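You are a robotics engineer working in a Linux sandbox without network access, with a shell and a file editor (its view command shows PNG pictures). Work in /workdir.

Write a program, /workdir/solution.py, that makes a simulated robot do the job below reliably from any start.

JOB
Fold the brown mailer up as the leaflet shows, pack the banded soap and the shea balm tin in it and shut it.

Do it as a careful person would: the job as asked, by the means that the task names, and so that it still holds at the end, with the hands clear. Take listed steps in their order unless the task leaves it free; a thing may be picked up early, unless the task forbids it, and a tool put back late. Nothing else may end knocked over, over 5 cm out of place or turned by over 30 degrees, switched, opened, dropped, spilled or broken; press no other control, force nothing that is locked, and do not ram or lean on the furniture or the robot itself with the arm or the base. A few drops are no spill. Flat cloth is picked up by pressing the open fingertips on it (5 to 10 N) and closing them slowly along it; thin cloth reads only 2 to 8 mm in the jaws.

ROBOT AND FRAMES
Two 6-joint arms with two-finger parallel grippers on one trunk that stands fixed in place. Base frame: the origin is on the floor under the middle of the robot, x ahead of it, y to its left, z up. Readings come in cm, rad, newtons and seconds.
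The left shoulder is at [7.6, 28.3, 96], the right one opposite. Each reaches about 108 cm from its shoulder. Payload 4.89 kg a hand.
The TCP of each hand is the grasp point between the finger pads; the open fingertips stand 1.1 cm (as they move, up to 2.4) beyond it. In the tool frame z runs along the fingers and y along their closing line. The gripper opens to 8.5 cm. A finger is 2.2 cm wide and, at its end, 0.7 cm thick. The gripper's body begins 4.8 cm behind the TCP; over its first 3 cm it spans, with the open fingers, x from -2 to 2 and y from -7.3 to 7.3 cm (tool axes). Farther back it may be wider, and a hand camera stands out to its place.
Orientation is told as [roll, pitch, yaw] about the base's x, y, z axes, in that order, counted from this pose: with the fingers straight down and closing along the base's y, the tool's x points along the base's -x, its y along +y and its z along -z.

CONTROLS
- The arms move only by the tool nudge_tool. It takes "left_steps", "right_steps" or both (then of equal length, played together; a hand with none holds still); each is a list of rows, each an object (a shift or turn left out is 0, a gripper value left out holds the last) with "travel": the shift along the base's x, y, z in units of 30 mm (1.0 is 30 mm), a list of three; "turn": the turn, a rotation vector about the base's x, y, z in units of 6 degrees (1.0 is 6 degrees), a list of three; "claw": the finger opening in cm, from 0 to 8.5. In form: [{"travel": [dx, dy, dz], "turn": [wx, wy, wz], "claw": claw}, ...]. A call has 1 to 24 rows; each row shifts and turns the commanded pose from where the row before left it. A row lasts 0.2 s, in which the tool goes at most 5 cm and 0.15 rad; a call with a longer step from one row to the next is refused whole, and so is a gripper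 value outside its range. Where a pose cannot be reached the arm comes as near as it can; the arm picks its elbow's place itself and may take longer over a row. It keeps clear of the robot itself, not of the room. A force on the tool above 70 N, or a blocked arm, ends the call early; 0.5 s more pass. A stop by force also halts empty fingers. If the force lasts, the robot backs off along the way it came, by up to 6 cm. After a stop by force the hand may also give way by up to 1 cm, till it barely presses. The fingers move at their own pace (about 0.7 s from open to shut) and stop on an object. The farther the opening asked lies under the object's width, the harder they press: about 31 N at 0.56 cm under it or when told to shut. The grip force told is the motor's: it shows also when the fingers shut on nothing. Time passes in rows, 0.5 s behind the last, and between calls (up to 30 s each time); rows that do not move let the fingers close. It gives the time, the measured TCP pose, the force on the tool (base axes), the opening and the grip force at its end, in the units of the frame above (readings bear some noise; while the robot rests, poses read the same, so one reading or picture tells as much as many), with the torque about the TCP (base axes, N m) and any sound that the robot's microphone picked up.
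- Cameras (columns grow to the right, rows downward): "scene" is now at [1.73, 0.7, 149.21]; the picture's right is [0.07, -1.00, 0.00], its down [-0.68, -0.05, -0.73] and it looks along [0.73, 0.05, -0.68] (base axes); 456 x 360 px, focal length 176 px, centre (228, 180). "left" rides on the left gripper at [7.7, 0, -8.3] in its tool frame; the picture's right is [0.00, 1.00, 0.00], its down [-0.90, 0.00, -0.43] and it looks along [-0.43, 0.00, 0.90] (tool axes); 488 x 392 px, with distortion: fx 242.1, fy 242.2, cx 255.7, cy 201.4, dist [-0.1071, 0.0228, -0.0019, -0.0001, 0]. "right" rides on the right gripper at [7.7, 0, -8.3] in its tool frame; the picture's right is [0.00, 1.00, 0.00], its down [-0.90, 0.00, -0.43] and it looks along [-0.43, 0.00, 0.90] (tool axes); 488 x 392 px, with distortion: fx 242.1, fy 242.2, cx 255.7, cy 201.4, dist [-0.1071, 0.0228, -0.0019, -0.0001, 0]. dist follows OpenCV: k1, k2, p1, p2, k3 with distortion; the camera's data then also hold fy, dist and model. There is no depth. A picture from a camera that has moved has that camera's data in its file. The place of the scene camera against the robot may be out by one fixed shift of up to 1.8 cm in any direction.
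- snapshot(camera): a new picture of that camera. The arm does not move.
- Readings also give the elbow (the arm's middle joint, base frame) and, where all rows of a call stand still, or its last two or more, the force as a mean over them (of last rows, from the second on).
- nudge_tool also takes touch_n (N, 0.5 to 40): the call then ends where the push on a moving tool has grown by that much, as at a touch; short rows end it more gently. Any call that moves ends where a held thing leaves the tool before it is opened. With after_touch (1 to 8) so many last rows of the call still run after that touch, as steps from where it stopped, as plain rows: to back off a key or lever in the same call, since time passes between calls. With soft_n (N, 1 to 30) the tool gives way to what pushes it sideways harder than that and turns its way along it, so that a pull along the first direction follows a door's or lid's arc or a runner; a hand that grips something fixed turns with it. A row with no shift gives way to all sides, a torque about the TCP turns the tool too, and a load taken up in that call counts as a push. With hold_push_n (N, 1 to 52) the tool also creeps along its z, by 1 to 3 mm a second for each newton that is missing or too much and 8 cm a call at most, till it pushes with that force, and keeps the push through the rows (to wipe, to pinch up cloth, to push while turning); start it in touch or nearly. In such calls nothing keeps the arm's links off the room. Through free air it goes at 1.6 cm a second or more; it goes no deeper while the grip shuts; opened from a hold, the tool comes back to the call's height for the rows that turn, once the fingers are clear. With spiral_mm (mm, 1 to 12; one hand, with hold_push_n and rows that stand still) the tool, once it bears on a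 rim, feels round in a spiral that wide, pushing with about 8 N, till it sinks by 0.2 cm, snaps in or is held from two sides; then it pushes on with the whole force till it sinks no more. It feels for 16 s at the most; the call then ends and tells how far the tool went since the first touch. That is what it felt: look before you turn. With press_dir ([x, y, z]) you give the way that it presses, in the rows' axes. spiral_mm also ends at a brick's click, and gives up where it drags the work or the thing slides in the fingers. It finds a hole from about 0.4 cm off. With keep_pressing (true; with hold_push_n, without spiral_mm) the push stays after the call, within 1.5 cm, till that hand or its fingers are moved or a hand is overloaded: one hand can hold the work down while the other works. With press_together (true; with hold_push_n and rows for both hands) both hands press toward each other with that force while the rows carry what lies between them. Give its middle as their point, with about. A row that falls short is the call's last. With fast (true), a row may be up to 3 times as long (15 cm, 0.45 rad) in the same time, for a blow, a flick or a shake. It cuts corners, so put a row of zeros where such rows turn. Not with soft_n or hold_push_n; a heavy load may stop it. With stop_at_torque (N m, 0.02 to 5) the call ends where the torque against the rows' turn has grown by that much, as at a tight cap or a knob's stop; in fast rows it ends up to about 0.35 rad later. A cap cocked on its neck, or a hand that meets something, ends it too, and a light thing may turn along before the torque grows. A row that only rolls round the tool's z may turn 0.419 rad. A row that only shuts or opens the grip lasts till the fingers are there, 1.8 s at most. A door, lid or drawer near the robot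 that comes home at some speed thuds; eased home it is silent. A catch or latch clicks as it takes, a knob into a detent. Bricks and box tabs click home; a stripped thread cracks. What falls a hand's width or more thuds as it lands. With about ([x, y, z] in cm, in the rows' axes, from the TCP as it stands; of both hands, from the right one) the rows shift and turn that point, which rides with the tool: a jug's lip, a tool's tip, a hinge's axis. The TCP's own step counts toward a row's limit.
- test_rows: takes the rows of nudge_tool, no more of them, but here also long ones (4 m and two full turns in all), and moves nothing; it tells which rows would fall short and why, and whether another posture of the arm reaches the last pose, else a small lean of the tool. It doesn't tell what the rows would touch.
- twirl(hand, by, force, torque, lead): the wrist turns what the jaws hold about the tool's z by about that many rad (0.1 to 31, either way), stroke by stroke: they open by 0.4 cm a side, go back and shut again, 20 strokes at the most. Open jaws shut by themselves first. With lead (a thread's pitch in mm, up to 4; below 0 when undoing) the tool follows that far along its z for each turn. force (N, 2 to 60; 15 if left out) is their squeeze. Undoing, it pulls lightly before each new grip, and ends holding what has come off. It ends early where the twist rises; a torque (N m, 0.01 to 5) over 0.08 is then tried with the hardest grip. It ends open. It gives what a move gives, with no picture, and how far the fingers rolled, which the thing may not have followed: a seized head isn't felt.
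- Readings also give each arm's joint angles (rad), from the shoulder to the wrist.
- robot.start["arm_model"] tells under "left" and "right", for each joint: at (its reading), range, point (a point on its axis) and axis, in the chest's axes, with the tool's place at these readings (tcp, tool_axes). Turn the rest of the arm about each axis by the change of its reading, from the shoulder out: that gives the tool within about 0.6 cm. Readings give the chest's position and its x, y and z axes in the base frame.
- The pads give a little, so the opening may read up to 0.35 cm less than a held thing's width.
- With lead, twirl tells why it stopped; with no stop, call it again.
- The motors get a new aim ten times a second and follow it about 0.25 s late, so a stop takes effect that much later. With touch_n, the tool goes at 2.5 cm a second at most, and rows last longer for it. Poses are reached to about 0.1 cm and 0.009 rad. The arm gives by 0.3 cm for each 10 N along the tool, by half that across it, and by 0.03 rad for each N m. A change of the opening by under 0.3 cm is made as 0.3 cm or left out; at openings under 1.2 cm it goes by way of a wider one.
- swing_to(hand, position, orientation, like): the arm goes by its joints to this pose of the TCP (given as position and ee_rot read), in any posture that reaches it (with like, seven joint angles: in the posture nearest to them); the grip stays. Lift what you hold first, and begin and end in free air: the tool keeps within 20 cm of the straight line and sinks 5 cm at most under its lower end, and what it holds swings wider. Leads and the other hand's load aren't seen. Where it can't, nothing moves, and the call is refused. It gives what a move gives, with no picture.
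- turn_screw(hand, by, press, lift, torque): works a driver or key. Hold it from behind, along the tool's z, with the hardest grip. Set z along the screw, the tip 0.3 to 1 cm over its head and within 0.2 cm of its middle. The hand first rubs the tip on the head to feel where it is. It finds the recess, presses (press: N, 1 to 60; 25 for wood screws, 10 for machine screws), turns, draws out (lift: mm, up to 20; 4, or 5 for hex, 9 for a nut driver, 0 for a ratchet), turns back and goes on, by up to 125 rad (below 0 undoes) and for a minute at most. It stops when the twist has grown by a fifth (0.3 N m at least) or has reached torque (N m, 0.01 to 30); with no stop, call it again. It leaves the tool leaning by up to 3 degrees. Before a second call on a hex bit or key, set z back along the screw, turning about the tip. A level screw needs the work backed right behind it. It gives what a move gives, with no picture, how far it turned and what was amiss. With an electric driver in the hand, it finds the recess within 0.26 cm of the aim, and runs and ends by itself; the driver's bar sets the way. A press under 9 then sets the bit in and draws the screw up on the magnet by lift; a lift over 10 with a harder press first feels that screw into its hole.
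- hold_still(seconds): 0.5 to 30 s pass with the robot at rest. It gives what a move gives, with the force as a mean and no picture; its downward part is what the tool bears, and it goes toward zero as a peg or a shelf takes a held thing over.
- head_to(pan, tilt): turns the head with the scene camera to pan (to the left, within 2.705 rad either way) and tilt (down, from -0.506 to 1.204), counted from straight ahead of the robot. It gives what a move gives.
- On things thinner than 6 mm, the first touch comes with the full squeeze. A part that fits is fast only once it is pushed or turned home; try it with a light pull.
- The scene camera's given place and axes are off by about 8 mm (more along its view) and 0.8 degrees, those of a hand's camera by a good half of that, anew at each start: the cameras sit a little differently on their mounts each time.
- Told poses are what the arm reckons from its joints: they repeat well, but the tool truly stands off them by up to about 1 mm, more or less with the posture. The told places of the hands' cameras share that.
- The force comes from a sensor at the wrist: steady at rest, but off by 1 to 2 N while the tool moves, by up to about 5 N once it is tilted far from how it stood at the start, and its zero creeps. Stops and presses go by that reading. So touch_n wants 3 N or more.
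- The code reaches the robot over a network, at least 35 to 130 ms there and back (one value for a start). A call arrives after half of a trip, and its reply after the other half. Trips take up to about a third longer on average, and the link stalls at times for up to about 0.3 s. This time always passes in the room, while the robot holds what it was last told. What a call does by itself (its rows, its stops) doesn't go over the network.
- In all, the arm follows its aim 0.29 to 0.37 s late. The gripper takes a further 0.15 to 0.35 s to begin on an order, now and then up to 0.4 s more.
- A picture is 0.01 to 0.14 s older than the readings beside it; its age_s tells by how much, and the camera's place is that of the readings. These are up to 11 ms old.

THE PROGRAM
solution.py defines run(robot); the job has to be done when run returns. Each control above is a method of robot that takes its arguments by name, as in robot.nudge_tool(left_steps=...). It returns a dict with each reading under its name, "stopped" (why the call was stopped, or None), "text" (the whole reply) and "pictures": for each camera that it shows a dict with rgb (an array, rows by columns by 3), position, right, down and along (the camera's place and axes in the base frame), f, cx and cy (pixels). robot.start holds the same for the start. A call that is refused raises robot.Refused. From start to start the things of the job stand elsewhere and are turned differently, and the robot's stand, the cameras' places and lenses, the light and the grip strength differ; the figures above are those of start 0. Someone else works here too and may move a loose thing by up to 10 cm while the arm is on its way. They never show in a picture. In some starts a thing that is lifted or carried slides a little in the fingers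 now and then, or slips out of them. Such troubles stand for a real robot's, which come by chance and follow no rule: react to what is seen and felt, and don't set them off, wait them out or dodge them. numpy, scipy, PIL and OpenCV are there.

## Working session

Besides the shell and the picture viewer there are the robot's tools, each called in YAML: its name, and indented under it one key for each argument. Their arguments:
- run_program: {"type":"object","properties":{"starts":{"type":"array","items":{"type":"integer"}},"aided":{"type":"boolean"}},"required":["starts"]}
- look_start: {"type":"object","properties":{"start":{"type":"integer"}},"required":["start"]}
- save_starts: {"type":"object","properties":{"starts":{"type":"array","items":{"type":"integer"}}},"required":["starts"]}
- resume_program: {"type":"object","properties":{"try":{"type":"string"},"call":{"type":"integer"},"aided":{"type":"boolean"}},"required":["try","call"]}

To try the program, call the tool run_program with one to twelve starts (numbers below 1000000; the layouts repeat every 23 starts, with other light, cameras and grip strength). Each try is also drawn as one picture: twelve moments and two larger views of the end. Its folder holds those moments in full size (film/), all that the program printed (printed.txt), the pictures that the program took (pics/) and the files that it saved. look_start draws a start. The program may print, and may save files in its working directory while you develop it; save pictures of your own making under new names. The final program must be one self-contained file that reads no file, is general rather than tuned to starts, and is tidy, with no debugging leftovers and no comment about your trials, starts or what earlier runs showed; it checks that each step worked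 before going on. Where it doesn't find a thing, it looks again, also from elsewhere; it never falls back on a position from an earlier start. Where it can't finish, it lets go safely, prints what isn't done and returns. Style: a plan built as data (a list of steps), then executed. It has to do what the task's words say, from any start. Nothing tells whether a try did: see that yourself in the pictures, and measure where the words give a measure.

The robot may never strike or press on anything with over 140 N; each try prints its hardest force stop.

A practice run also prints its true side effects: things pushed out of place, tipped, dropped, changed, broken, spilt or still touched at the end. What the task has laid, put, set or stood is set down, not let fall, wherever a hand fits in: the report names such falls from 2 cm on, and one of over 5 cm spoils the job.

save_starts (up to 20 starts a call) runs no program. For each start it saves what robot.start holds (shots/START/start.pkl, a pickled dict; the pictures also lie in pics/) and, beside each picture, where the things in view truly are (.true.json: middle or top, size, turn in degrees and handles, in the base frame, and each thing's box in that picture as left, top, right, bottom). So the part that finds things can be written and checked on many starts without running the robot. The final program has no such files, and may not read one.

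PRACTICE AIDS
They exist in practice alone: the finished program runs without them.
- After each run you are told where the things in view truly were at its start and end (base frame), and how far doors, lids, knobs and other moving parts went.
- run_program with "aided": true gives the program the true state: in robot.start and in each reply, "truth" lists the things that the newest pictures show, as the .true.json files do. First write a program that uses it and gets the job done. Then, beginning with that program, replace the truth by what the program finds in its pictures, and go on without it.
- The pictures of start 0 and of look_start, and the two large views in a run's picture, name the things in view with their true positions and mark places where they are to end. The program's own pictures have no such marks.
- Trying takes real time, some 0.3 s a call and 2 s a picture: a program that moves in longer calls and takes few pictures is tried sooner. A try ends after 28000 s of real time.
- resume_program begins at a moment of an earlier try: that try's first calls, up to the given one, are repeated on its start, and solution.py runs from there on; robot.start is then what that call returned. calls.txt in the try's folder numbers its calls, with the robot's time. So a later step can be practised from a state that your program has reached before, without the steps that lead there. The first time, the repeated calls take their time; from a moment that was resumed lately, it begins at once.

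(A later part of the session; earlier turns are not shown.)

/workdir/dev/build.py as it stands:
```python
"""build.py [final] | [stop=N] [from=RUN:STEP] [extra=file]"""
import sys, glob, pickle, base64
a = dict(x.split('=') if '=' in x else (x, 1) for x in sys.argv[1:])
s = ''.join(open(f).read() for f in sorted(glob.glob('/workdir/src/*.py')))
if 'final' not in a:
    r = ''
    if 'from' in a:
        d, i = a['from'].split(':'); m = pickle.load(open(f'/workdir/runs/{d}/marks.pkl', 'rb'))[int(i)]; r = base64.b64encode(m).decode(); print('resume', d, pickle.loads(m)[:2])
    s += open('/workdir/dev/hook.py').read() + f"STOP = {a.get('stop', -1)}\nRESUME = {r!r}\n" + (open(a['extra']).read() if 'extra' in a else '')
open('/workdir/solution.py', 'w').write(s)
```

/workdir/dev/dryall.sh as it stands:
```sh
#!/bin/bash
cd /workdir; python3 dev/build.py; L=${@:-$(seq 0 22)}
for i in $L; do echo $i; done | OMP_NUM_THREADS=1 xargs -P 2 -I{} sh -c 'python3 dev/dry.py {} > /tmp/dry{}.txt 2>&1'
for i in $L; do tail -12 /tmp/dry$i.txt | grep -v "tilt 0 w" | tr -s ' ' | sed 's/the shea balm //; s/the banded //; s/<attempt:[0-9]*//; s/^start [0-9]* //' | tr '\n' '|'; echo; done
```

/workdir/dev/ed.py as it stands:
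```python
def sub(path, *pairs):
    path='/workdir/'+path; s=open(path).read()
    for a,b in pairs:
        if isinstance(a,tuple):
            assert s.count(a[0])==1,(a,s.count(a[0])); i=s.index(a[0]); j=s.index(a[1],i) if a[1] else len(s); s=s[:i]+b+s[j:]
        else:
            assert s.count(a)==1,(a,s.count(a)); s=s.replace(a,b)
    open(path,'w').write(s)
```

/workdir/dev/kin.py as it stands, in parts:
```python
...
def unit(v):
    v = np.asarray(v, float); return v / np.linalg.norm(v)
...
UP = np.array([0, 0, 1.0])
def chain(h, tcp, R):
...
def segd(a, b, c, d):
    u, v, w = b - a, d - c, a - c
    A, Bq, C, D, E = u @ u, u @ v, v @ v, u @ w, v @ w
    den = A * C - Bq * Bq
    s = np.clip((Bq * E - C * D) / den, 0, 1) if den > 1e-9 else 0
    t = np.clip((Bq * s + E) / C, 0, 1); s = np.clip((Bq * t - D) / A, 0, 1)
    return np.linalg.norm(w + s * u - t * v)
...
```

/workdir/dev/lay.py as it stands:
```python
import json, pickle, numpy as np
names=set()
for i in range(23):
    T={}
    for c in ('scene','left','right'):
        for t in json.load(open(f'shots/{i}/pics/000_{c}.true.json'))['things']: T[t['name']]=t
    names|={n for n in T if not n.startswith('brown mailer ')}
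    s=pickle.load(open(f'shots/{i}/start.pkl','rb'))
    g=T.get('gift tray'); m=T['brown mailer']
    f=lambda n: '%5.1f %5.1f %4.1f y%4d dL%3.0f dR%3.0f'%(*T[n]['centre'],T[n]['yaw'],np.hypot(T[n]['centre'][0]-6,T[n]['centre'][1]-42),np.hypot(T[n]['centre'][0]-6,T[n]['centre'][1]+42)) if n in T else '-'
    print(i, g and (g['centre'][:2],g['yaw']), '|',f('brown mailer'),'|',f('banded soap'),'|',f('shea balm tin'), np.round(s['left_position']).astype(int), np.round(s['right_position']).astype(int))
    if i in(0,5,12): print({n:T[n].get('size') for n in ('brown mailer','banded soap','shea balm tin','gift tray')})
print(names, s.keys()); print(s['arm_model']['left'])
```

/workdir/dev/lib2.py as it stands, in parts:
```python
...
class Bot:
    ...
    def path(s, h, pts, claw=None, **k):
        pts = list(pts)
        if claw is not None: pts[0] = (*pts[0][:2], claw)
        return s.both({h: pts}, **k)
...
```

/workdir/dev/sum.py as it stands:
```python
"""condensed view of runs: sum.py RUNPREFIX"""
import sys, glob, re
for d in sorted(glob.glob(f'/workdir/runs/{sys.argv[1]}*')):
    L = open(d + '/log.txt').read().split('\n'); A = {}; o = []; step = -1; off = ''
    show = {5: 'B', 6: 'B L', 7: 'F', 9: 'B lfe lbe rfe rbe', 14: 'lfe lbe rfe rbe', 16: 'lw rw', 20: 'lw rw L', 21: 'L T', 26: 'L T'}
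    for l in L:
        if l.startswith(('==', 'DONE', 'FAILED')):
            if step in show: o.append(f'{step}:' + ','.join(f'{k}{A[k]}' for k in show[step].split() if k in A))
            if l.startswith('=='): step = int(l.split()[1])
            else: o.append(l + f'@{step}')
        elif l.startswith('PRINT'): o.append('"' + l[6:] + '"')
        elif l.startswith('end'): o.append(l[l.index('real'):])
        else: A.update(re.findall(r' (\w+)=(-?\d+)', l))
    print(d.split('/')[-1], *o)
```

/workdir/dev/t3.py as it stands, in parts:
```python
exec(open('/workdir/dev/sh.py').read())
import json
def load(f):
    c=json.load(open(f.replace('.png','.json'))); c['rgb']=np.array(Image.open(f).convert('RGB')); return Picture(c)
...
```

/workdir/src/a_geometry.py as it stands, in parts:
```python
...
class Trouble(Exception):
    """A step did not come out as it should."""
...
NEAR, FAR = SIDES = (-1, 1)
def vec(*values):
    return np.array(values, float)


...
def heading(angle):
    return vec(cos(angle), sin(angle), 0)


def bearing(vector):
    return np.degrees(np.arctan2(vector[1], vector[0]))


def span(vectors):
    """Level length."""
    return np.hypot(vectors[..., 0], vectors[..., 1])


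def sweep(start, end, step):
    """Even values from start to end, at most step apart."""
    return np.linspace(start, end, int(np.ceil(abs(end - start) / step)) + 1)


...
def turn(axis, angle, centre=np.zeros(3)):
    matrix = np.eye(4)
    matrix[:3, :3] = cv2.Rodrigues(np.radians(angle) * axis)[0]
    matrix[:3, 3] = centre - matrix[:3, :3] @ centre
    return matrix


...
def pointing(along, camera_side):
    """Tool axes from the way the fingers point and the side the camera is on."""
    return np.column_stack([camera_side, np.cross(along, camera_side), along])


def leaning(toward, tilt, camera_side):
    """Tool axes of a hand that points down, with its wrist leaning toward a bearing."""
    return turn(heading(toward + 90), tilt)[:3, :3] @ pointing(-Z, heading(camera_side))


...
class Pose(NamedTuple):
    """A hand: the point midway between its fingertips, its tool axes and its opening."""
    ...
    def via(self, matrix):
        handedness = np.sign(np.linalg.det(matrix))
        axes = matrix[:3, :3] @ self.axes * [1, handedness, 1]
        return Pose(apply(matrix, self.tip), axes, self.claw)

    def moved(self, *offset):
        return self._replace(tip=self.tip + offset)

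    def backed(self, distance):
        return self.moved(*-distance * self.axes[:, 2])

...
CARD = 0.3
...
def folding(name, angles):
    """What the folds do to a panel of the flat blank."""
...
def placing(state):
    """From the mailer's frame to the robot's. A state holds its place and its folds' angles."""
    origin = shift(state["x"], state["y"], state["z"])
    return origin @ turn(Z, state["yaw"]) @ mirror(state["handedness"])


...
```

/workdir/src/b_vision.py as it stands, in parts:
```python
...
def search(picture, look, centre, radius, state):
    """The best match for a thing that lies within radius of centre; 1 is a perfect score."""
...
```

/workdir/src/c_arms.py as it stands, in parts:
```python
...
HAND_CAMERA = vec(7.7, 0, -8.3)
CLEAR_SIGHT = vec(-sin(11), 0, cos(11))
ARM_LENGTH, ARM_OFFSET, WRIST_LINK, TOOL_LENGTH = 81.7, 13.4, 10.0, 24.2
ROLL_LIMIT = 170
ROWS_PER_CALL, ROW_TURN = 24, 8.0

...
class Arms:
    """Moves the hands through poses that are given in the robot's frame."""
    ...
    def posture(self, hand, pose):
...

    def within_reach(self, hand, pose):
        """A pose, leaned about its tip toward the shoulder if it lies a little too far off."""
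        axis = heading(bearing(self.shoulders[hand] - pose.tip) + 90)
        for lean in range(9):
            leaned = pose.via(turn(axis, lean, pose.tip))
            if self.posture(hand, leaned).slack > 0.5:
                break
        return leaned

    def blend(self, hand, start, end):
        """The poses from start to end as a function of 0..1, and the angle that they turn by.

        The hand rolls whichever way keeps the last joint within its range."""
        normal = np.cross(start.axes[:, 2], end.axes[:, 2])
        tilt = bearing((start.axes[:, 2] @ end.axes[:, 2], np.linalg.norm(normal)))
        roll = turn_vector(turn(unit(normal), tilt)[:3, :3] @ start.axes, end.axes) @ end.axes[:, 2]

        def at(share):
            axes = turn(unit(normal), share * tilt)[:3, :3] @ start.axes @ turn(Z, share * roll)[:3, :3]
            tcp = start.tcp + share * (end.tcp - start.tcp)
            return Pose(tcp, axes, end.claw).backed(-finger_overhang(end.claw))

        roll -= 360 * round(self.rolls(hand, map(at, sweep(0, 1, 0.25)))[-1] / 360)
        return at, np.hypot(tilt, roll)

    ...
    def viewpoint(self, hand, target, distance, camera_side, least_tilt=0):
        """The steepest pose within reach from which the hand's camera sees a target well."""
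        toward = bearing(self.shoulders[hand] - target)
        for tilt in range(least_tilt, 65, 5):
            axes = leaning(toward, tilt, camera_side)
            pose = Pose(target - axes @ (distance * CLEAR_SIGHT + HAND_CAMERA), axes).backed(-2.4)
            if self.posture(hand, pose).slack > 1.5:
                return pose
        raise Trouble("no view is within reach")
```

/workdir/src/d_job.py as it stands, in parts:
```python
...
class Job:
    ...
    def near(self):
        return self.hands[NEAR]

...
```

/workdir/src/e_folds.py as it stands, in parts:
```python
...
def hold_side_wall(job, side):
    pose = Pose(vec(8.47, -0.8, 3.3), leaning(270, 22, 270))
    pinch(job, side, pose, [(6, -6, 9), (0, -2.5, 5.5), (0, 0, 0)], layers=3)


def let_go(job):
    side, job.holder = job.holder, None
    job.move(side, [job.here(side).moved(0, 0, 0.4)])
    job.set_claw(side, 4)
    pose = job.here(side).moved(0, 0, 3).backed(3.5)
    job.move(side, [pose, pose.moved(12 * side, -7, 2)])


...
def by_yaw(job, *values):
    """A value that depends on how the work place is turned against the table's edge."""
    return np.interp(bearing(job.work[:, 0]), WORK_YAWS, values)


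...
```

```bash
cd /workdir && cat dev/mock.py dev/kin.py; dev/dryall.sh 12 21
```

```text
import sys, os, json, pickle, importlib.util
import numpy as np
sys.path.insert(0, '/workdir/dev')
import kin, geo
from scipy.spatial.transform import Rotation as Rot
DOWN = np.diag([-1.0, 1, -1])
def tip_length(w): return np.sqrt(5.7 ** 2 - (w / 2 - 0.6) ** 2) - 3.28
def hand_points(w):
    t = tip_length(w); P = []
    for sx in (-1, 1):
        for sy in (-1, 1):
            P += [(sx * 1.1, sy * (w / 2 + 0.7), t), (sx * 0.8, sy * (w / 2 + 1.3), t - 0.6), (sx * 1.35, sy * (w / 2 + 3.1), t - 5.0), (sx * 1.35, sy * 6.3, -7.5),
                  (7.7 + 1.5, sy * 2.2, -8.3 + sx * 1.3 - 1)]
    return np.array(P)
class Refused(Exception): pass
class Mock:
    dry = True; Refused = Refused
    def __init__(s, i):
        s.start = pickle.load(open(f'/workdir/shots/{i}/start.pkl', 'rb')); T = {}
        for c in ('scene', 'left', 'right'):
            for t in json.load(open(f'/workdir/shots/{i}/pics/000_{c}.true.json'))['things']: T[t['name']] = t
        if os.environ.get('CANON', '1') == '1':
            g = T.setdefault('gift tray', dict(name='gift tray', centre=[53, 56.6, 75.4], yaw=-45)); e = np.exp(1j * np.radians(g['yaw'])); c = complex(*g['centre'][:2]) + (38.5 - 9j) * e
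            T = {k: v for k, v in T.items() if not k.startswith('brown mailer ')}
            T['brown mailer'].update(centre=[c.real, c.imag, 74.1], yaw=g['yaw'] - 30)
        g = T.get('gift tray', dict(centre=[53, 56.6, 75.4], yaw=-45)); a = np.radians(g['yaw']); s.tn = np.array([-np.sin(a), np.cos(a), 0]); s.tc = s.tn @ g['centre'] - 18
        s.start['truth'] = list(T.values()); s.o = dict(s.start); s.tag = ''; s.n = 0; s.i = i; s.trace = []; s.ang = {}; s.bot = None
        s.p = {h: np.array(s.o[h + '_position']) for h in ('left', 'right')}; s.R = {h: Rot.from_euler('xyz', s.o[h + '_ee_rot']).as_matrix() @ DOWN for h in s.p}; s.w = {h: 8.5 for h in s.p}
    def above(s, P):
        d = np.c_[P[:, 2] - 74, s.tc - P @ s.tn]; return np.linalg.norm(np.maximum(d, 0), axis=1) + np.minimum(d.max(1), 0)
    def reply(s):
        for h in s.p:
            s.o[h + '_position'] = list(s.p[h]); s.o[h + '_ee_rot'] = list(Rot.from_matrix(s.R[h] @ DOWN).as_euler('xyz')); s.o[h + '_gripper_width'] = s.w[h]
        s.o['text'] = ''; s.n += 1; return dict(s.o)
    def nudge_tool(s, left_steps=None, right_steps=None, **k):
        rows = dict(left=left_steps, right=right_steps); bad = {}; hit = {}
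        def note(key, v, lim, extra=''):
            if v < lim and (key not in bad or v < bad[key][0]): bad[key] = (v, extra)
        n = len(left_steps or right_steps); assert n <= 24
        for i in range(n):
            C = {}
            for h in s.p:
                if rows[h]:
                    r = rows[h][i]; d = np.array(r.get('travel', [0, 0, 0])) * 3; w = np.radians(np.array(r.get('turn', [0, 0, 0])) * 6.)
                    assert np.linalg.norm(d) <= 5 and np.linalg.norm(w) <= 0.15, (d, w)
                    s.p[h] = s.p[h] + d; s.R[h] = Rot.from_rotvec(w).as_matrix() @ s.R[h]; s.w[h] = r.get('claw', s.w[h])
                c = C[h] = kin.chain(h, s.p[h], s.R[h])
                if rows[h] and any(np.abs(r.get('travel', [0])).max() + np.abs(r.get('turn', [0])).max() > 1e-6 or 'claw' in r for r in rows[h]):
                    note(h + ' slack', c['slack'], 0.4); note(h + ' q6', np.degrees(3.05 - abs(c['q6'])), 4 if 'pick' in s.tag or 'carry' in s.tag else 10); note(h + ' sing', c['sing'], 18); note(h + ' fold', 81.7 - c['slack'], 24); note(h + ' axis', np.hypot(*(c['caps']['w3'][0] - (6, 42 if h == 'left' else -42, 0))[:2]), 22)
                    if s.bot and s.bot.holder != h:
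                        M = s.bot.M
                        for key, v in geo.touches(M.T @ (s.p[h] - s.bot.o), M.T @ s.R[h], s.w[h], s.ang).items():
                            if key[0] != 'pad' or not s.tag: hit.setdefault((h[0], *key), i)
                    z = s.above(s.p[h] + hand_points(s.w[h]) @ s.R[h].T)
                    z = z.reshape(4, 5).min(0); note(h + ' low', min(z[2:]) - min(z[0], 0), 0.6, int(np.argmin(z[2:])))
                    for nm in ('w1', 'w2', 'w3', 'body'):
                        a, b, r = c['caps'][nm]; note(h + ' wrist low', s.above(np.linspace(a, b, 5)).min() - r, 3.5 if nm != 'body' else 0.3, nm)
            s.more(C, note); g = kin.gap(C['left'], C['right']); note('gap', g[0], 2.2, g[1:])
            for h in C:
                for nm, (a, b, r) in C[h]['caps'].items():
                    if nm in ('fore', 'w1', 'w2', 'w3', 'cam'): P = np.linspace(a - 1.5 * kin.unit(b - a), b, 5); note(h + ' plate', np.linalg.norm(np.maximum(P[:, ::2] - (15, 80), 0), axis=1).min() - r, 2, nm)
        s.trace.append((s.tag, {h: (s.p[h].copy(), s.R[h].copy(), s.w[h]) for h in s.p}))
        if bad: print(f'start {s.i} #{s.n + 1} {s.tag}:', '; '.join(f'{k} {v[0]:.1f} {v[1]}' for k, v in bad.items()))
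        if hit and not s.tag.endswith('!'): print(f'   #{s.n + 1} {s.tag} ({n} rows) touches:', ' '.join(f'{k[0]}.{k[1]}/{k[2]}@{v}' for k, v in hit.items()))
        s.o['clock'] += 0.2 * n + 0.7
        return s.reply()
    def snapshot(s, camera): return s.reply()  #
    def hold_still(s, seconds): return s.reply()
    def head_to(s, pan, tilt): return s.reply()
if __name__ == '__main__':
    os.chdir('/tmp')
    for i in sys.argv[1:]:
        spec = importlib.util.spec_from_file_location('sol', '/workdir/solution.py'); m = importlib.util.module_from_spec(spec); spec.loader.exec_module(m)
        r = Mock(int(i)); m.run(r); print('dry', i, 'done', r.n, 'calls %.0f s' % r.o['clock'])
import numpy as np
from scipy.spatial.transform import Rotation as Rot
def unit(v):
    v = np.asarray(v, float); return v / np.linalg.norm(v)
def zx(z, x):
    z = unit(z); x = np.asarray(x, float); x = unit(x - z * (x @ z))
    return np.column_stack([x, np.cross(z, x), z])
def rz(d): return Rot.from_euler('z', d, degrees=True).as_matrix()
def sd(a): return np.sin(np.radians(a))
def cd(a): return np.cos(np.radians(a))
UP = np.array([0, 0, 1.0])
def chain(h, tcp, R):
    s = 1 if h == 'left' else -1
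    B = np.array([6.0, 42.0 * s, 96.0]); z = R[:, 2]
    W = tcp - 24.2 * z; d = (W - B)[:2]; r = np.linalg.norm(d)
    phi = np.arctan2(d[1], d[0]) + s * np.arcsin(min(1, 13.4 / r))
    e = np.array([np.cos(phi), np.sin(phi), 0]); n = np.array([-e[1], e[0], 0]); m = -s * n
    a5 = unit(np.cross(z, n)); P4 = W - 10 * a5
    x, y = (P4 - B) @ e, P4[2] - 96; D = np.hypot(x, y)
    a = np.arctan2(y, x) + np.arccos(np.clip((42.5**2 + D * D - 39.2**2) / (2 * 42.5 * D), -1, 1))
    E = B + 42.5 * (np.cos(a) * e + np.sin(a) * UP); F = P4 - 12.7 * m
    q6 = s * np.arctan2(np.cross(a5, -R[:, 0]) @ -z, a5 @ -R[:, 0])
    fa = np.arctan2(F[2] - E[2], (F - E) @ e)
    q4 = np.pi / 2 + np.arctan2(a5[2], a5 @ e) - fa
    caps = dict(upper=(B + 13.8 * m, E + 13.8 * m, 5), elbow=(E + 2.7 * m, E + 14.7 * m, 5.5), fore=(E + 0.7 * m, F, 3.8), w1=(F - 2 * m, F + 12 * m, 4),
                w2=(P4 - a5, W + a5, 4), w3=(W - 2 * z, W + 8 * z, 4), body=(W + 10 * z, W + 15 * z, 4.2),
                link=(tcp - 7 * z - 5.3 * R[:, 1], tcp - 7 * z + 5.3 * R[:, 1], 2), fing=(tcp - 5 * z, tcp + 1 * z, 1.5), cam=(tcp - 10 * z + 7.7 * R[:, 0], tcp - 10 * z + 4 * R[:, 0], 2.5), camhead=(tcp - 10 * z + 8.7 * R[:, 0], tcp - 10.1 * z + 8.7 * R[:, 0], 3.2))
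    return dict(slack=81.7 - D, q6=q6, q4=q4, sing=np.degrees(np.arcsin(np.linalg.norm(np.cross(z, n)).clip(0, 1))), caps=caps, phi=phi)
def segd(a, b, c, d):
    u, v, w = b - a, d - c, a - c
    A, Bq, C, D, E = u @ u, u @ v, v @ v, u @ w, v @ w
    den = A * C - Bq * Bq
    s = np.clip((Bq * E - C * D) / den, 0, 1) if den > 1e-9 else 0
    t = np.clip((Bq * s + E) / C, 0, 1); s = np.clip((Bq * t - D) / A, 0, 1)
    return np.linalg.norm(w + s * u - t * v)
def gap(cl, cr):
    return min((segd(a[0], a[1], b[0], b[1]) - a[2] - b[2], i, j) for i, a in cl['caps'].items() for j, b in cr['caps'].items())
def lean(az, tilt, cam):
    """wrist leans towards azimuth az by tilt; camera side towards azimuth cam"""
    return Rot.from_rotvec(np.radians(tilt) * np.array([-sd(az), cd(az), 0])).as_matrix() @ zx([0, 0, -1], [cd(cam), sd(cam), 0])
if __name__ == '__main__':
    R0 = np.diag([-1., 1, -1])
    for h, p in (('left', [52.31, 33.86, 100.01]), ('right', [53.25, -17.46, 105.06])):
        c = chain(h, np.array(p), R0); print(c['q6'], c['q4'], c['slack'], c['caps']['fore'])
#117 turn_mailer:1099: right fold 16.6 |#127 roll_side:1231: right fold 21.6 |#129 roll_side:1233: right fold 21.6 |#153 turn_mailer:1099: right fold 21.7 |#154 let_go:1086: right fold 22.3 |#155 let_go:1087: right fold 22.3 |#156 let_go:1089: right fold 13.5 ; right axis 21.4 |#160 fold_wing:1273: right fold 15.0 |#216 shut_lid:1317: right fold 22.8 |#217 shut_lid:1318: right fold 23.7 |#222 look:682<confirm:1111: right fold 21.5 ; right axis 12.0 |dry 12 right 223 calls 454 s shoulders [ 53. -71.] [-23. -36.]|
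#110 roll_side:1237: right fold 18.1 |#111 roll_side:1238: right fold 19.4 |#126 pinch:1066<hold_side_wall:1081: right fold 17.3 |#127 pinch:1067<hold_side_wall:1081: right fold 22.3 |#128 pinch:1069<hold_side_wall:1081: right fold 22.2 |#129 turn_mailer:1099: right fold 22.3 |#139 roll_side:1231: right fold 23.5 |#168 let_go:1089: right fold 15.6 |#172 fold_wing:1273: right fold 15.2 |#199 carry:914<cs:40: right mailer -0.7 camhead|#234 look:682<confirm:1111: right fold 20.4 ; right axis 15.8 |dry 21 right 235 calls 474 s shoulders [ 38. -64.] [-38. -29.]|
```

```bash
cd /workdir && python3 -c "
import pickle,numpy as np
s=pickle.load(open('shots/12/start.pkl','rb'))
print(np.degrees(s['arm_model']['right']['range']).round())
print(s['arm_model']['right']['point'])
"
python3 dev/lay.py | head -30; V=1 python3 dev/dry.py 12 21 | grep -v fold
```

```text
[[-170.  170.]
 [ -95.  112.]
 [   0.    0.]
 [   2.  164.]
 [ -66.  273.]
 [-170.  170.]
 [-175.  175.]]
[[6.0, -42.0, 0.0], [14.06, -30.8, 0.0], [14.06, -30.8, 0.0], [-5.59, -32.79, 39.85], [24.59, -54.52, 27.45], [32.01, -44.22, 27.45], [40.15, -50.11, 17.5]]
0 ([49.5, 53.0], -45.0) |  73.8  15.6 74.1 y -45 dL 73 dR 89 | 102.3  15.9 75.0 y -23 dL100 dR112 |  81.1  -1.0 75.1 y  75 dL 87 dR 86 [ 52  34 100] [ 53 -17 105]
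{'brown mailer': [17.6, 10.3, 0.3], 'banded soap': [6.6, 5.0, 2.0], 'shea balm tin': [4.6, 4.6, 1.8], 'gift tray': [19.4, 28.8, 2.8]}
1 ([49.5, 60.1], -45.0) |  79.0  17.3 74.2 y -46 dL 77 dR 94 |  96.0   6.0 75.3 y-117 dL 97 dR102 | 102.9  11.9 74.9 y-119 dL101 dR111 [ 65  39 100] [ 60 -18 108]
2 ([53.0, 56.6], -45.0) |  79.2  19.0 74.2 y -22 dL 77 dR 95 |  98.9   6.8 75.2 y 102 dL 99 dR105 |  90.3  -0.7 74.9 y -43 dL 94 dR 94 [ 55  41 104] [ 54 -15 106]
3 ([49.5, 60.1], -45.0) |  70.0  28.4 74.2 y -21 dL 65 dR 95 |  92.9  14.0 75.0 y -98 dL 91 dR103 | 100.5  23.0 74.9 y-171 dL 96 dR115 [ 49  36 103] [ 59  -7 102]
4 ([49.5, 60.1], -45.0) |  79.2  14.1 74.2 y -37 dL 78 dR 92 |  94.1   7.8 75.3 y -30 dL 95 dR101 |  94.5  19.7 75.2 y -77 dL 91 dR108 [64 41 97] [ 55 -13  99]
5 ([53.0, 56.6], -45.0) |  75.4  24.7 74.1 y -53 dL 72 dR 96 | 104.3  17.4 75.0 y  -5 dL101 dR115 |  91.8  -1.6 74.9 y  51 dL 96 dR 95 [66 37 98] [68 -9 98]
{'brown mailer': [17.6, 10.3, 0.3], 'banded soap': [6.6, 5.0, 2.0], 'shea balm tin': [4.6, 4.6, 1.8], 'gift tray': [19.4, 28.8, 2.8]}
6 ([46.0, 56.6], -45.0) |  72.6  19.9 74.1 y -23 dL 70 dR 91 |  94.9  21.5 75.0 y  20 dL 91 dR109 |  89.1   1.0 74.9 y-104 dL 93 dR 94 [52 42 99] [ 55 -11 108]
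7 ([53.0, 49.5], -45.0) |  73.8  17.9 74.1 y -38 dL 72 dR 90 | 104.8   5.3 75.0 y 147 dL105 dR110 |  95.7   0.6 74.9 y  22 dL 99 dR 99 [ 54  29 100] [ 55 -10  99]
8 ([53.0, 56.6], -45.0) |  74.2  25.9 74.1 y -27 dL 70 dR 96 |  93.9  -1.0 75.0 y-136 dL 98 dR 97 | 102.0  15.3 74.9 y -10 dL100 dR112 [ 60  45 106] [ 63 -18 103]
9 ([56.6, 60.1], -45.0) |  83.2  27.2 74.1 y -66 dL 79 dR104 | 106.2  16.7 75.0 y 131 dL103 dR116 |  90.3  10.1 75.2 y-155 dL 90 dR 99 [ 48  43 107] [ 55 -10 107]
10 ([46.0, 56.6], -45.0) |  78.3  16.8 74.2 y -33 dL 77 dR 93 | 103.6  14.2 75.0 y-140 dL101 dR113 |  93.5  11.4 75.2 y-128 dL 93 dR103 [ 67  39 101] [ 55  -9 103]
11 ([49.5, 53.0], -45.0) |  78.9  17.8 74.1 y -58 dL 77 dR 94 | 105.4  16.3 75.0 y 152 dL103 dR115 |  99.0   9.3 74.9 y  61 dL 99 dR106 [ 55  41 104] [ 55 -10  98]
12 ([62.5, 7.5], -90.0) |  58.5 -33.5 74.1 y -58 dL 92 dR 53 |  47.9 -63.0 75.0 y  23 dL113 dR 47 |  72.7 -57.0 74.9 y 132 dL119 dR 68 [55 -8 99] [ 40 -50  99]
{'brown mailer': [17.6, 10.3, 0.3], 'banded soap': [6.6, 5.0, 2.0], 'shea balm tin': [4.6, 4.6, 1.8], 'gift tray': [19.4, 28.8, 2.8]}
13 ([53.0, 49.5], -45.0) |  72.2  18.9 74.2 y -21 dL 70 dR 90 |  95.1  -6.5 75.0 y-119 dL101 dR 96 | 102.7  16.1 74.9 y-137 dL100 dR113 [ 67  41 105] [ 67 -23 100]
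14 ([53.0, 56.6], -45.0) |  80.1  22.0 74.1 y -36 dL 77 dR 98 |  98.1   4.4 75.2 y   1 dL 99 dR103 | 101.9  19.0 74.9 y   1 dL 99 dR114 [ 54  40 102] [ 55  -9 103]
15 None |  80.2  17.6 74.2 y -55 dL 78 dR 95 | 103.3  19.2 75.2 y -66 dL100 dR115 |  85.6   2.9 75.2 y 139 dL 89 dR 91 [ 49  27 108] [ 66 -14 100]
16 ([53.0, 49.5], -45.0) |  76.3  15.2 74.1 y -76 dL 75 dR 91 |  98.1  -1.4 75.0 y  28 dL102 dR101 | 107.2  11.9 74.9 y 140 dL106 dR115 [ 60  37 105] [ 53 -20  98]
17 ([46.0, 56.6], -45.0) |  74.1  19.3 74.1 y -36 dL 72 dR 92 |  84.5  -3.8 75.0 y  56 dL 91 dR 87 |  94.7   4.3 74.9 y  42 dL 96 dR100 [ 64  38 107] [ 64 -21 102]
18 ([46.0, 56.6], -45.0) |  80.2  16.5 74.2 y -40 dL 78 dR 94 |  89.4   1.7 75.3 y -23 dL 93 dR 94 |  94.9  19.4 75.2 y  59 dL 92 dR108 [ 51  39 100] [ 55  -8 108]
19 ([49.5, 53.0], -45.0) |  77.9  20.3 74.1 y -17 dL 75 dR 95 |  92.4  -2.1 75.0 y -75 dL 97 dR 95 |  99.6   5.3 74.9 y -95 dL101 dR105 [ 48  35 106] [ 54 -15 108]
20 ([49.5, 60.1], -45.0) |  76.2  25.5 74.2 y -12 dL 72 dR 97 |  93.7   4.8 75.0 y 117 dL 95 dR 99 | 105.5  21.7 74.9 y -47 dL102 dR118 [ 65  43 107] [ 56  -7 108]
21 None |  57.0  -3.4 74.2 y -93 dL 68 dR 64 |  69.3 -40.2 75.0 y  84 dL104 dR 63 |  63.4 -27.9 74.9 y  72 dL 90 dR 59 [ 56   5 107] [ 50 -43  99]
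22 ([46.0, 56.6], -45.0) |  78.1  17.4 74.1 y -24 dL 76 dR 93 |  93.3   8.2 75.3 y-154 dL 94 dR101 | 101.0  23.0 74.9 y-134 dL 97 dR115 [ 54  32 108] [ 55  -8 101]
{'gift tray', 'brown mailer', 'shea balm tin', 'mailer leaflet', 'banded soap'} dict_keys(['stopped', 'text', 'clock', 'left_position', 'left_ee_rot', 'left_force', 'left_ft_torque', 'left_gripper_width', 'left_grip_force', 'left_joint angles', 'left_elbow', 'right_position', 'right_ee_rot', 'right_force', 'right_ft_torque', 'right_gripper_width', 'right_grip_force', 'right_joint angles', 'right_elbow', 'chest position', 'chest axes', 'head pan, tilt', 'pictures', 'arm_model'])
{'at': [-0.07086, -0.04643, 0.0, 1.78879, 1.74271, 1.5708, -0.07086], 'range': [[-2.96706, 2.96706], [-1.65806, 1.95477], [0.0, 0.0], [0.03491, 2.86234], [-1.15192, 4.76475], [-2.96706, 2.96706], [-3.05433, 3.05433]], 'point': [[6.0, 42.0, 0.0], [6.98, 28.23, 0.0], [6.98, 28.23, 0.0], [4.09, 41.16, 42.45], [42.61, 43.9, 35.76], [43.51, 31.23, 35.76], [53.49, 31.93, 25.76]], 'axis': [[0.0, 0.0, -1.0], [-0.0708, 0.9975, 0.0], [0.0, 0.0, 0.0], [-0.0708, 0.9975, 0.0], [0.0708, -0.9975, 0.0], [0.9975, 0.0708, 0.0003], [-0.0003, 0.0, 1.0]], 'slides': [False, False, False, False, False, False, False], 'tcp': [53.49, 31.94, 11.56], 'tool_axes': [[-1.0, 0.0, -0.0003], [0.0, 1.0, 0.0], [0.0003, 0.0, -1.0]]}
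    the banded soap tilt 0 w 5.0 to [69. 19.]
    push 14 [40.1  7.8] 2
    push 10 [35.1  3.6] -19
    push 6.5 [40.6  6.4] -22
    push 4 [44.5  4.9] -21
    push 2.2 [42.4  5. ] -24
    push None [42.4  5. ] -24
start 12 #56 press_on:1060<press_on_base:1128: left wrist low 2.5 w1
start 12 #57 press_on:1061<press_on_base:1128: left wrist low 1.6 w1
start 12 #62 press_on:1060<press_on_base:1128: left wrist low 2.5 w1
start 12 #63 press_on:1061<press_on_base:1128: left wrist low 1.6 w1
start 12 #69 crease_back_wall:1183<attempt:1383: left wrist low 1.9 w1; left plate 1.7 w2
start 12 #70 look:682<confirm:1111: left plate 1.7 w2
start 12 #74 raise_front_wall:1197<attempt:1383: left wrist low 2.8 w1
start 12 #75 raise_front_wall:1198<attempt:1383: left wrist low 3.3 w1
    the banded soap tilt 0 w 5.0 to [41. 12.]
    the shea balm tin tilt 0 w 4.6 to [47.  9.]
dry 12 right 223 calls 454 s shoulders [ 53. -71.] [-23. -36.]
    the shea balm tin tilt 0 w 4.6 to [67.  8.]
    the banded soap tilt 0 w 5.0 to [70. 36.]
    push 14 [43.8 11.3] 18
    push 4 [47.6 12.6] 19
    push 2.2 [47.5 11.4] 15
    push 14 [44.3  4.4] -16
    push 5 [44.1  6.9] -25
    push 4 [47.9  5.2] -24
    push None [47.9  5.2] -24
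start 21 #86 raise_front_wall:1197<attempt:1383: left plate 1.3 w2
    the banded soap tilt 0 w 5.0 to [44. 12.]
start 21 #199 carry:914<cs:40: right mailer -0.7 camhead
    the shea balm tin tilt 0 w 4.6 to [50.  9.]
dry 21 right 235 calls 474 s shoulders [ 38. -64.] [-38. -29.]
```

```bash
cd /workdir && cat > /tmp/e.py <<'EOF'
exec(open('/workdir/dev/ed.py').read())
sub('src/c_arms.py',
 (('    def within_reach', '    def blend'), '''    def within_reach(self, hand, pose):
        """A pose, leaned about its tip if it lies a little too far from the shoulder or too near."""
        axis = heading(bearing(self.shoulders[hand] - pose.tip) + 90)
        step = 1 if self.posture(hand, pose).slack < MOST_SLACK else -2
        for count in range(9):
            leaned = pose.via(turn(axis, count * step, pose.tip))
            if 0.5 < self.posture(hand, leaned).slack < MOST_SLACK:
                break
        return leaned

'''),
 ('ROLL_LIMIT = 170\n', 'ROLL_LIMIT, MOST_SLACK = 170, 63\n'),
 (('        for tilt in range(least_tilt, 65, 5):', '        raise Trouble("no view'), '''        for tilt, aside in product(range(least_tilt, 65, 5), (0, 30, -30, 60, -60)):
            axes = leaning(toward + aside, tilt, camera_side)
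            pose = Pose(target - axes @ (distance * CLEAR_SIGHT + HAND_CAMERA), axes).backed(-2.4)
            slack, _, wrist = self.posture(hand, pose)
            if 1.5 < slack < MOST_SLACK and span(wrist[0] - self.shoulders[hand]) > 27:
                return pose
'''))
sub('src/e_folds.py',
 ('''    pose = Pose(vec(8.47, -0.8, 3.3), leaning(270, 22, 270))
''', '''    lean = by_yaw(job, 22, 6) if side == NEAR else 22
    pose = Pose(vec(8.47, -0.8, 3.3), leaning(270, lean, 270))
'''),
 ('pose.moved(12 * side, -7, 2)', 'pose.moved(12 * side, by_yaw(job, -7, -1), 2)'))
sub('dev/sum.py', (("    show = {", "\n    for l in L"), "    show = {5: 'B', 6: 'B L', 7: 'F', 9: 'B lfe lbe rfe rbe', 15: 'lfe lbe rfe rbe', 18: 'lw rw', 22: 'lw rw L', 23: 'L T', 28: 'L T'}"))
sub('dev/mock.py', ("81.7 - c['slack'], 24)", "81.7 - c['slack'], 20)"))
EOF
python3 /tmp/e.py; python3 dev/build.py; python3 dev/dry.py 12 21 | grep -v "wrist low"
```

```text
start 12 #58 raise_back_wall:1165<attempt:1386: right fold 15.6 
start 12 #59 raise_back_wall:1166<attempt:1386: right fold 15.6 
start 12 #70 look:684<confirm:1114: left plate 1.7 w2
start 12 #72 press_on:1062<raise_front_wall:1199: left plate 1.7 w2; right fold 18.9 
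start 12 #73 press_on:1063<raise_front_wall:1199: right fold 19.2 ; left plate 1.7 w2
start 12 #77 raise_front_wall:1204<attempt:1386: right fold 18.6 
start 12 #83 fold_ears:1216<attempt:1386: right fold 14.9 
start 12 #87 fold_ears:1216<attempt:1386: right fold 18.7 
start 12 #89 fold_ears:1218<attempt:1386: right fold 18.7 
start 12 #117 turn_mailer:1102<attempt:1386: right mailer 0.6 w3
start 12 #134 roll_side:1241<attempt:1386: gap 1.2 ('link', 'link')
start 12 #135 roll_side:1242<attempt:1386: gap 1.5 ('link', 'link')
start 12 #136 roll_side:1243<attempt:1386: gap 2.1 ('link', 'link')
dry 12 right 223 calls 453 s shoulders [ 53. -71.] [-23. -36.]
start 21 #71 raise_back_wall:1165<attempt:1386: right fold 9.4 ; right axis 22.0 
start 21 #72 raise_back_wall:1166<attempt:1386: right fold 9.4 ; right axis 22.0 
start 21 #81 crease_back_wall:1186<attempt:1386: left plate 0.9 w2
start 21 #82 look:684<confirm:1114: left plate 0.9 w2
start 21 #84 press_on:1062<raise_front_wall:1199: left plate 0.9 w2; right fold 19.3 
start 21 #85 press_on:1063<raise_front_wall:1199: left plate 0.9 w2
start 21 #86 raise_front_wall:1200<attempt:1386: left plate 1.3 w2
start 21 #89 raise_front_wall:1204<attempt:1386: right fold 19.1 
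start 21 #95 fold_ears:1216<attempt:1386: right axis 19.2 ; right fold 8.5 
start 21 #96 fold_ears:1216<attempt:1386: right fold 18.8 
start 21 #98 fold_ears:1218<attempt:1386: right fold 18.8 
start 21 #99 fold_ears:1216<attempt:1386: right item 0.9 ; right fold 18.4 
start 21 #101 fold_ears:1218<attempt:1386: right fold 18.4 
start 21 #104 roll_side:1234<attempt:1386: right fold 19.2 
start 21 #105 roll_side:1235<attempt:1386: right fold 18.7 
start 21 #107 roll_side:1237<attempt:1386: right fold 18.7 
start 21 #108 roll_side:1238<attempt:1386: right fold 19.1 
start 21 #109 roll_side:1239<attempt:1386: right fold 18.7 
start 21 #110 roll_side:1240<attempt:1386: right fold 18.7 
start 21 #111 roll_side:1241<attempt:1386: right fold 19.4 
start 21 #146 roll_side:1241<attempt:1386: gap 1.2 ('link', 'link')
start 21 #147 roll_side:1242<attempt:1386: gap 1.5 ('link', 'link')
start 21 #148 roll_side:1243<attempt:1386: gap 2.1 ('link', 'link')
start 21 #199 carry:916<cs:40: right mailer -0.7 camhead
dry 21 right 235 calls 473 s shoulders [ 38. -64.] [-38. -29.]
```

```bash
cd /workdir && cat > /tmp/x.py <<'EOF'

def run(robot):
    arms = Arms(robot); hand = 'right'; sh = arms.shoulders[hand]; out = []
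    for z in (77, 85):
        for tilt, aside in ((0, 0), (22, 0), (45, 0), (45, 45), (45, -45), (45, 90), (45, -90), (65, 0), (65, 45), (65, -45), (90, 45), (90, -45)):
            axes = leaning(200 + aside, tilt, 200)
            way = [Pose(vec(*(sh + r * heading(20))[:2], z), axes) for r in (72, 66, *range(60, 21, -2))]
            mid = Pose(vec(*(sh + 66 * heading(20))[:2], 95), leaning(200 + aside, tilt / 2, 200))
            rows = arms.rows(hand, [mid] + way)
            o = robot.test_rows(right_steps=rows)
            out.append((z, tilt, aside, [tuple(p) for p in way], o['text']))
    pickle.dump(out, open('t.pkl', 'wb'))
EOF
python3 dev/build.py extra=/tmp/x.py
```

```text
(no output)
```

run_program:
  starts: [21]
  aided: true

```text
start 21: the program ran to its end; ended at 2 s after 24 calls; force stops 0; side effects: none; picture: runs/046_start21/film.png
truly, at the start (base frame, cm): brown mailer middle [57.0, -3.4, 74.2], turned -93.0 degrees; banded soap middle [69.3, -40.2, 75.0], turned 84.0 degrees; brown mailer inside top [57.4, -3.4, 74.3], turned -93.0 degrees; shea balm tin middle [63.4, -27.9, 74.9], turned 72.0 degrees; brown mailer left outer wall middle [57.5, 8.3, 74.2], turned to -0.0 degrees (shut 90.0, open 0.0); brown mailer left wall top middle [57.7, 11.5, 74.2], turned to -0.0 degrees (shut 90.0, open 0.0); brown mailer left front ear middle [49.6, 7.7, 74.2], turned to -0.0 degrees (shut 90.0, open 0.0); brown mailer right inner wall middle [56.2, -21.5, 74.2], turned to -0.0 degrees (shut 90.0, open 0.0); brown mailer left back ear middle [65.4, 7.0, 74.2], turned to -0.0 degrees (shut 90.0, open 0.0); brown mailer left inner wall middle [57.8, 14.7, 74.2], turned to -0.0 degrees (shut 90.0, open 0.0); brown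 mailer front wall middle [49.0, -3.1, 74.2], turned to -0.0 degrees (shut 90.0, open 0.0); brown mailer back wall middle [65.1, -3.8, 74.2], turned to -0.0 degrees (shut 90.0, open 0.0); brown mailer right wall top middle [56.3, -18.4, 74.2], turned to -0.0 degrees (shut 90.0, open 0.0); brown mailer left lid wing middle [73.4, 5.7, 74.2], turned to -0.0 degrees (shut 90.0, open 0.0); brown mailer right outer wall middle [56.5, -15.2, 74.2], turned to -0.0 degrees (shut 90.0, open 0.0); brown mailer lid middle [72.9, -4.1, 74.2], turned to 0.0 degrees (shut 90.0, open 0.0)
truly, at the end (base frame, cm): brown mailer middle [57.0, -3.4, 74.2], turned -93.0 degrees; banded soap middle [69.3, -40.2, 75.0], turned 84.0 degrees; brown mailer inside top [57.4, -3.4, 74.3], turned -93.0 degrees; shea balm tin middle [63.4, -27.9, 74.9], turned 72.0 degrees; brown mailer left outer wall middle [57.5, 8.3, 74.2], turned to -0.0 degrees (shut 90.0, open 0.0); brown mailer left wall top middle [57.7, 11.5, 74.2], turned to -0.0 degrees (shut 90.0, open 0.0); brown mailer left front ear middle [49.6, 7.7, 74.2], turned to -0.0 degrees (shut 90.0, open 0.0); brown mailer right inner wall middle [56.2, -21.5, 74.2], turned to -0.0 degrees (shut 90.0, open 0.0); brown mailer left back ear middle [65.4, 7.0, 74.2], turned to -0.0 degrees (shut 90.0, open 0.0); brown mailer left inner wall middle [57.8, 14.7, 74.2], turned to -0.0 degrees (shut 90.0, open 0.0); brown mailer front wall middle [49.0, -3.1, 74.2], turned to -0.0 degrees (shut 90.0, open 0.0); brown mailer back wall middle [65.1, -3.8, 74.2], turned to -0.0 degrees (shut 90.0, open 0.0); brown mailer right wall top middle [56.3, -18.4, 74.2], turned to -0.0 degrees (shut 90.0, open 0.0); brown mailer left lid wing middle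 [73.4, 5.7, 74.2], turned to -0.0 degrees (shut 90.0, open 0.0); brown mailer right outer wall middle [56.5, -15.2, 74.2], turned to -0.0 degrees (shut 90.0, open 0.0); brown mailer lid middle [72.9, -4.1, 74.2], turned to 0.0 degrees (shut 90.0, open 0.0)
truly, parts that move: brown mailer left outer wall turns from 90 (shut) to 0 (open) degrees: -0 at the start, -0 to -0 on the way, -0 at the end; brown mailer left wall top turns from 90 (shut) to 0 (open) degrees: -0 at the start, -0 to -0 on the way, -0 at the end; brown mailer left front ear turns from 90 (shut) to 0 (open) degrees: -0 at the start, -0 to -0 on the way, -0 at the end; brown mailer right inner wall turns from 90 (shut) to 0 (open) degrees: -0 at the start, -0 to -0 on the way, -0 at the end; brown mailer left back ear turns from 90 (shut) to 0 (open) degrees: -0 at the start, -0 to -0 on the way, -0 at the end; brown mailer left inner wall turns from 90 (shut) to 0 (open) degrees: -0 at the start, -0 to -0 on the way, -0 at the end; brown mailer front wall turns from 90 (shut) to 0 (open) degrees: -0 at the start, -0 to -0 on the way, -0 at the end; brown mailer back wall turns from 90 (shut) to 0 (open) degrees: -0 at the start, -0 to -0 on the way, -0 at the end
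```

```bash
cd /workdir && python3 - <<'EOF'
import pickle
o=pickle.load(open('runs/046_start21/t.pkl','rb'))
print(o[2][4][:900]); print(o[3][4][:900])
EOF
```

```text
right hand would fall short: row 12, 13, 14, 15, 16, 17, 18, 19, 20, 21, 22, 23 (row 12: the arm would meet the robot's body; short by 1.3 cm and 0.0 rad; no clear posture reaches the last pose from here)
right hand would fall short: row 16, 17, 18, 19, 20, 21, 22, 23 (row 16: the arm would meet the robot's body; short by 1.8 cm and 0.0 rad; no clear posture reaches the last pose from here; it does with the tool turned by [0.157, 0.332, 0.367] rad about the base axes)
```

```bash
cd /workdir && cat > dev/t4.py <<'EOF'
exec(open('dev/sh.py').read())
sys.path.insert(0,'dev'); import kin
o=pickle.load(open('runs/046_start21/t.pkl','rb'))
B=vec(6,-42,96)
for z,tilt,aside,way,text in o:
    m=re.search(r'\(row (\d+): ([^;]*); short by ([\d.]+) cm and ([\d.]+)',text)
    if not m: print(z,tilt,aside,text[:60]); continue
    p=Pose(*way[int(m.group(1))-2]); p=p.moved(*float(m.group(3))*heading(20)); c=kin.chain('right',p.tcp,p.axes); C=c['caps']
    gs=sorted((kin.segd(*C[a][:2],*b[:2])-C[a][2]-b[2],a,n) for a in ('w1','w2','w3','body','cam','fore') for n,b in (('upper',C['upper']),('col',(B-16*Z,B,6)),('sh',(B,C['upper'][0],6))) if (a,n)!=('fore','upper'))
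    pl=min((np.linalg.norm(np.maximum(np.linspace(a-1.5*unit(b-a),b,5)[:,::2]-(15,80),0),axis=1).min()-r,nm) for nm,(a,b,r) in C.items())
    print(z,tilt,aside,'r %.0f'%span(p.tip-B),m.group(2)[-22:],m.group(4),'D %.1f q4 %.0f'%(81.7-c['slack'],np.degrees(c['q4'])),'W r%.0f z%.0f'%(span(C['w2'][1]-B),C['w2'][1][2]),'%.1f %s %s'%gs[0],'plate %.1f %s'%pl)
EOF
python3 dev/t4.py
```

```text
77 0 0 r 27  meet the robot's body 0.0 D 15.0 q4 152 W r27 z104 3.9 w2 upper plate 7.9 camhead
77 22 0 r 38  meet the robot's body 0.0 D 15.3 q4 193 W r29 z102 4.2 w2 upper plate 9.5 upper
77 45 0 r 45  meet the robot's body 0.0 D 16.7 q4 244 W r27 z96 5.1 w3 upper plate 6.1 w2
77 45 45 r 38  meet the robot's body 0.0 D 14.8 q4 163 W r29 z96 3.6 w2 upper plate 9.6 upper
77 45 -45 r 36  meet the robot's body 0.0 D 15.3 q4 240 W r27 z96 4.1 w1 col plate 4.6 w2
77 45 90 every row is in reach
77 45 -90 every row is in reach
77 65 0 r 51 (1 is at the shoulder) 0.0 D 24.9 q4 273 W r27 z89 6.1 w3 upper plate 4.8 w1
77 65 45 r 37  meet the robot's body 0.0 D 15.3 q4 141 W r27 z88 4.1 w2 upper plate 9.7 upper
77 65 -45 r 46  meet the robot's body 0.0 D 29.3 q4 251 W r34 z89 12.0 w3 upper plate 1.6 w2
77 90 45 r 50 (1 is at the shoulder) 0.017 D 35.2 q4 84 W r37 z76 20.7 w2 upper plate 9.9 upper
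77 90 -45 r 55 (1 is at the shoulder) 0.017 D 48.4 q4 274 W r41 z78 17.7 w2 upper plate 10.6 upper
85 0 0 every row is in reach
85 22 0 r 34  meet the robot's body 0.0 D 15.1 q4 157 W r25 z110 4.0 w2 upper plate 9.6 upper
85 45 0 r 45  meet the robot's body 0.0 D 14.9 q4 218 W r27 z104 4.1 w2 sh plate 9.6 upper
85 45 45 r 32  meet the robot's body 0.0 D 15.3 q4 109 W r24 z103 4.5 w2 upper plate 9.8 upper
85 45 -45 r 36  meet the robot's body 0.0 D 15.1 q4 210 W r27 z104 4.2 w2 sh plate 9.6 upper
85 45 90 every row is in reach
85 45 -90 r 67 uld meet the other arm 0.0 D 59.0 q4 123 W r71 z104 29.4 w2 upper plate 9.9 upper
85 65 0 r 49  meet the robot's body 0.0 D 18.3 q4 266 W r25 z97 2.6 w3 upper plate 5.7 w1
85 65 45 r 32  meet the robot's body 0.0 D 14.9 q4 94 W r23 z95 4.3 body sh plate 7.4 camhead
85 65 -45 r 36  meet the robot's body 0.0 D 17.0 q4 256 W r26 z97 3.7 w3 upper plate 2.6 w2
85 90 45 r 49 (1 is at the shoulder) 0.017 D 33.2 q4 73 W r36 z84 19.5 w2 upper plate 9.7 upper
85 90 -45 r 52 (1 is at the shoulder) 0.017 D 41.5 q4 274 W r38 z86 15.3 w2 upper plate 9.6 w3
```

```bash
cd /workdir && cat >> dev/kin.py <<'EOF'
def selfgap(h, c):
    C = c['caps']; B = np.array([6.0, 42.0 if h == 'left' else -42.0, 96.0])
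    return min((segd(*C[a][:2], *b[:2]) - C[a][2] - b[2], a, n) for a in ('w1', 'w2', 'w3', 'body') for n, b in (('upper', C['upper']), ('col', (B - 16 * UP, B, 6)), ('sh', (B, C['upper'][0], 6))))
EOF
cat > dev/t5.py <<'EOF'
exec(open('dev/sh.py').read())
sys.path.insert(0,'dev'); import kin
for name,(x,y) in (('12',(48.1,-35)),('21',(48.1,-20.4)),('21b',(48.1,-10))):
  F=placing(dict(x=x,y=y,z=74,yaw=-115,handedness=-1))
  for tw,wg,top in ((42,-15,135),(42,-15,120),(20,-15,135),(20,-30,135),(0,-30,135),(0,-15,135),(20,-25,125)):
    for camera_side in (270,90):
      def fork(angle):
        twist = np.interp(angle, (0, 60,90,135), (0, 42,42*.5+tw*.5,tw))
        pose = Pose(vec(-11, 16.3, CARD / 2), pointing(heading(-twist), heading(camera_side - twist)))
        wing = np.interp(angle, (50, 150), (40, wg))
        return pose.backed(-1.5).via(folding(("wing", NEAR), {"back": angle, ("wing", NEAR): wing})).via(F)
      cs=[kin.chain('right',p.tcp,p.axes) for p in map(fork,sweep(0,top,5))]
      q6=np.degrees(np.unwrap([c['q6'] for c in cs]))
      if abs(q6).max()>170: continue
      print(name,tw,wg,top,camera_side,'D %.1f'%min(81.7-c['slack'] for c in cs),'self %.1f'%min(kin.selfgap('right',c)[0] for c in cs),'q4 %.0f %.0f'%tuple(np.degrees([f(c['q4'] for c in cs) for f in (min,max)])),'sing %.0f'%min(c['sing'] for c in cs),'low %.1f'%min(min(c['caps'][k][j][2] for k in ('w1','w2','w3') for j in (0,1))-78 for c in cs),'cam %.1f'%min(c['caps']['camhead'][0][2]-77.2 for c in cs))
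EOF
python3 dev/t5.py
```

```text
12 42 -15 135 90 D 10.9 self 0.0 q4 126 138 sing 37 low 9.3 cam 6.1
12 42 -15 120 270 D 14.9 self 3.8 q4 126 136 sing 38 low 9.3 cam 6.1
12 42 -15 120 90 D 14.9 self 3.8 q4 126 136 sing 38 low 9.3 cam 6.1
12 20 -15 135 90 D 22.0 self 10.3 q4 104 135 sing 34 low 9.3 cam 6.1
12 20 -30 135 90 D 25.3 self 13.2 q4 104 131 sing 37 low 9.3 cam 6.1
12 0 -30 135 90 D 26.7 self 14.1 q4 82 131 sing 32 low 8.8 cam 6.1
12 0 -15 135 90 D 23.5 self 11.5 q4 81 135 sing 29 low 5.4 cam 6.1
12 20 -25 125 90 D 24.8 self 12.6 q4 104 131 sing 36 low 9.3 cam 6.1
21 42 -15 135 270 D 3.2 self -8.6 q4 -35 266 sing 33 low 9.3 cam 6.1
21 42 -15 135 90 D 3.2 self -8.6 q4 -35 266 sing 33 low 9.3 cam 6.1
21 42 -15 120 270 D 6.6 self -4.4 q4 148 215 sing 35 low 9.3 cam 6.1
21 42 -15 120 90 D 6.6 self -4.4 q4 148 215 sing 35 low 9.3 cam 6.1
21 20 -15 135 90 D 10.5 self -0.5 q4 140 179 sing 23 low 9.3 cam 6.1
21 20 -30 135 90 D 15.4 self 4.3 q4 134 162 sing 28 low 9.3 cam 6.1
21 0 -30 135 90 D 16.3 self 5.1 q4 97 166 sing 21 low 8.8 cam 6.1
21 0 -15 135 90 D 12.5 self 1.5 q4 95 183 sing 17 low 5.4 cam 6.1
21 20 -25 125 270 D 14.0 self 2.9 q4 137 167 sing 27 low 9.3 cam 4.3
21 20 -25 125 90 D 14.0 self 2.9 q4 137 167 sing 27 low 9.3 cam 6.1
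21b 42 -15 135 270 D 11.9 self -2.7 q4 165 275 sing 40 low 9.3 cam 6.1
21b 42 -15 120 270 D 12.1 self 1.1 q4 165 251 sing 40 low 9.3 cam 6.1
21b 20 -15 135 270 D 11.9 self -2.1 q4 165 258 sing 20 low 8.5 cam 3.0
21b 20 -30 135 270 D 12.6 self 1.7 q4 163 215 sing 25 low 9.3 cam 4.7
21b 20 -25 125 270 D 12.0 self 1.1 q4 164 228 sing 24 low 9.3 cam 4.3
```

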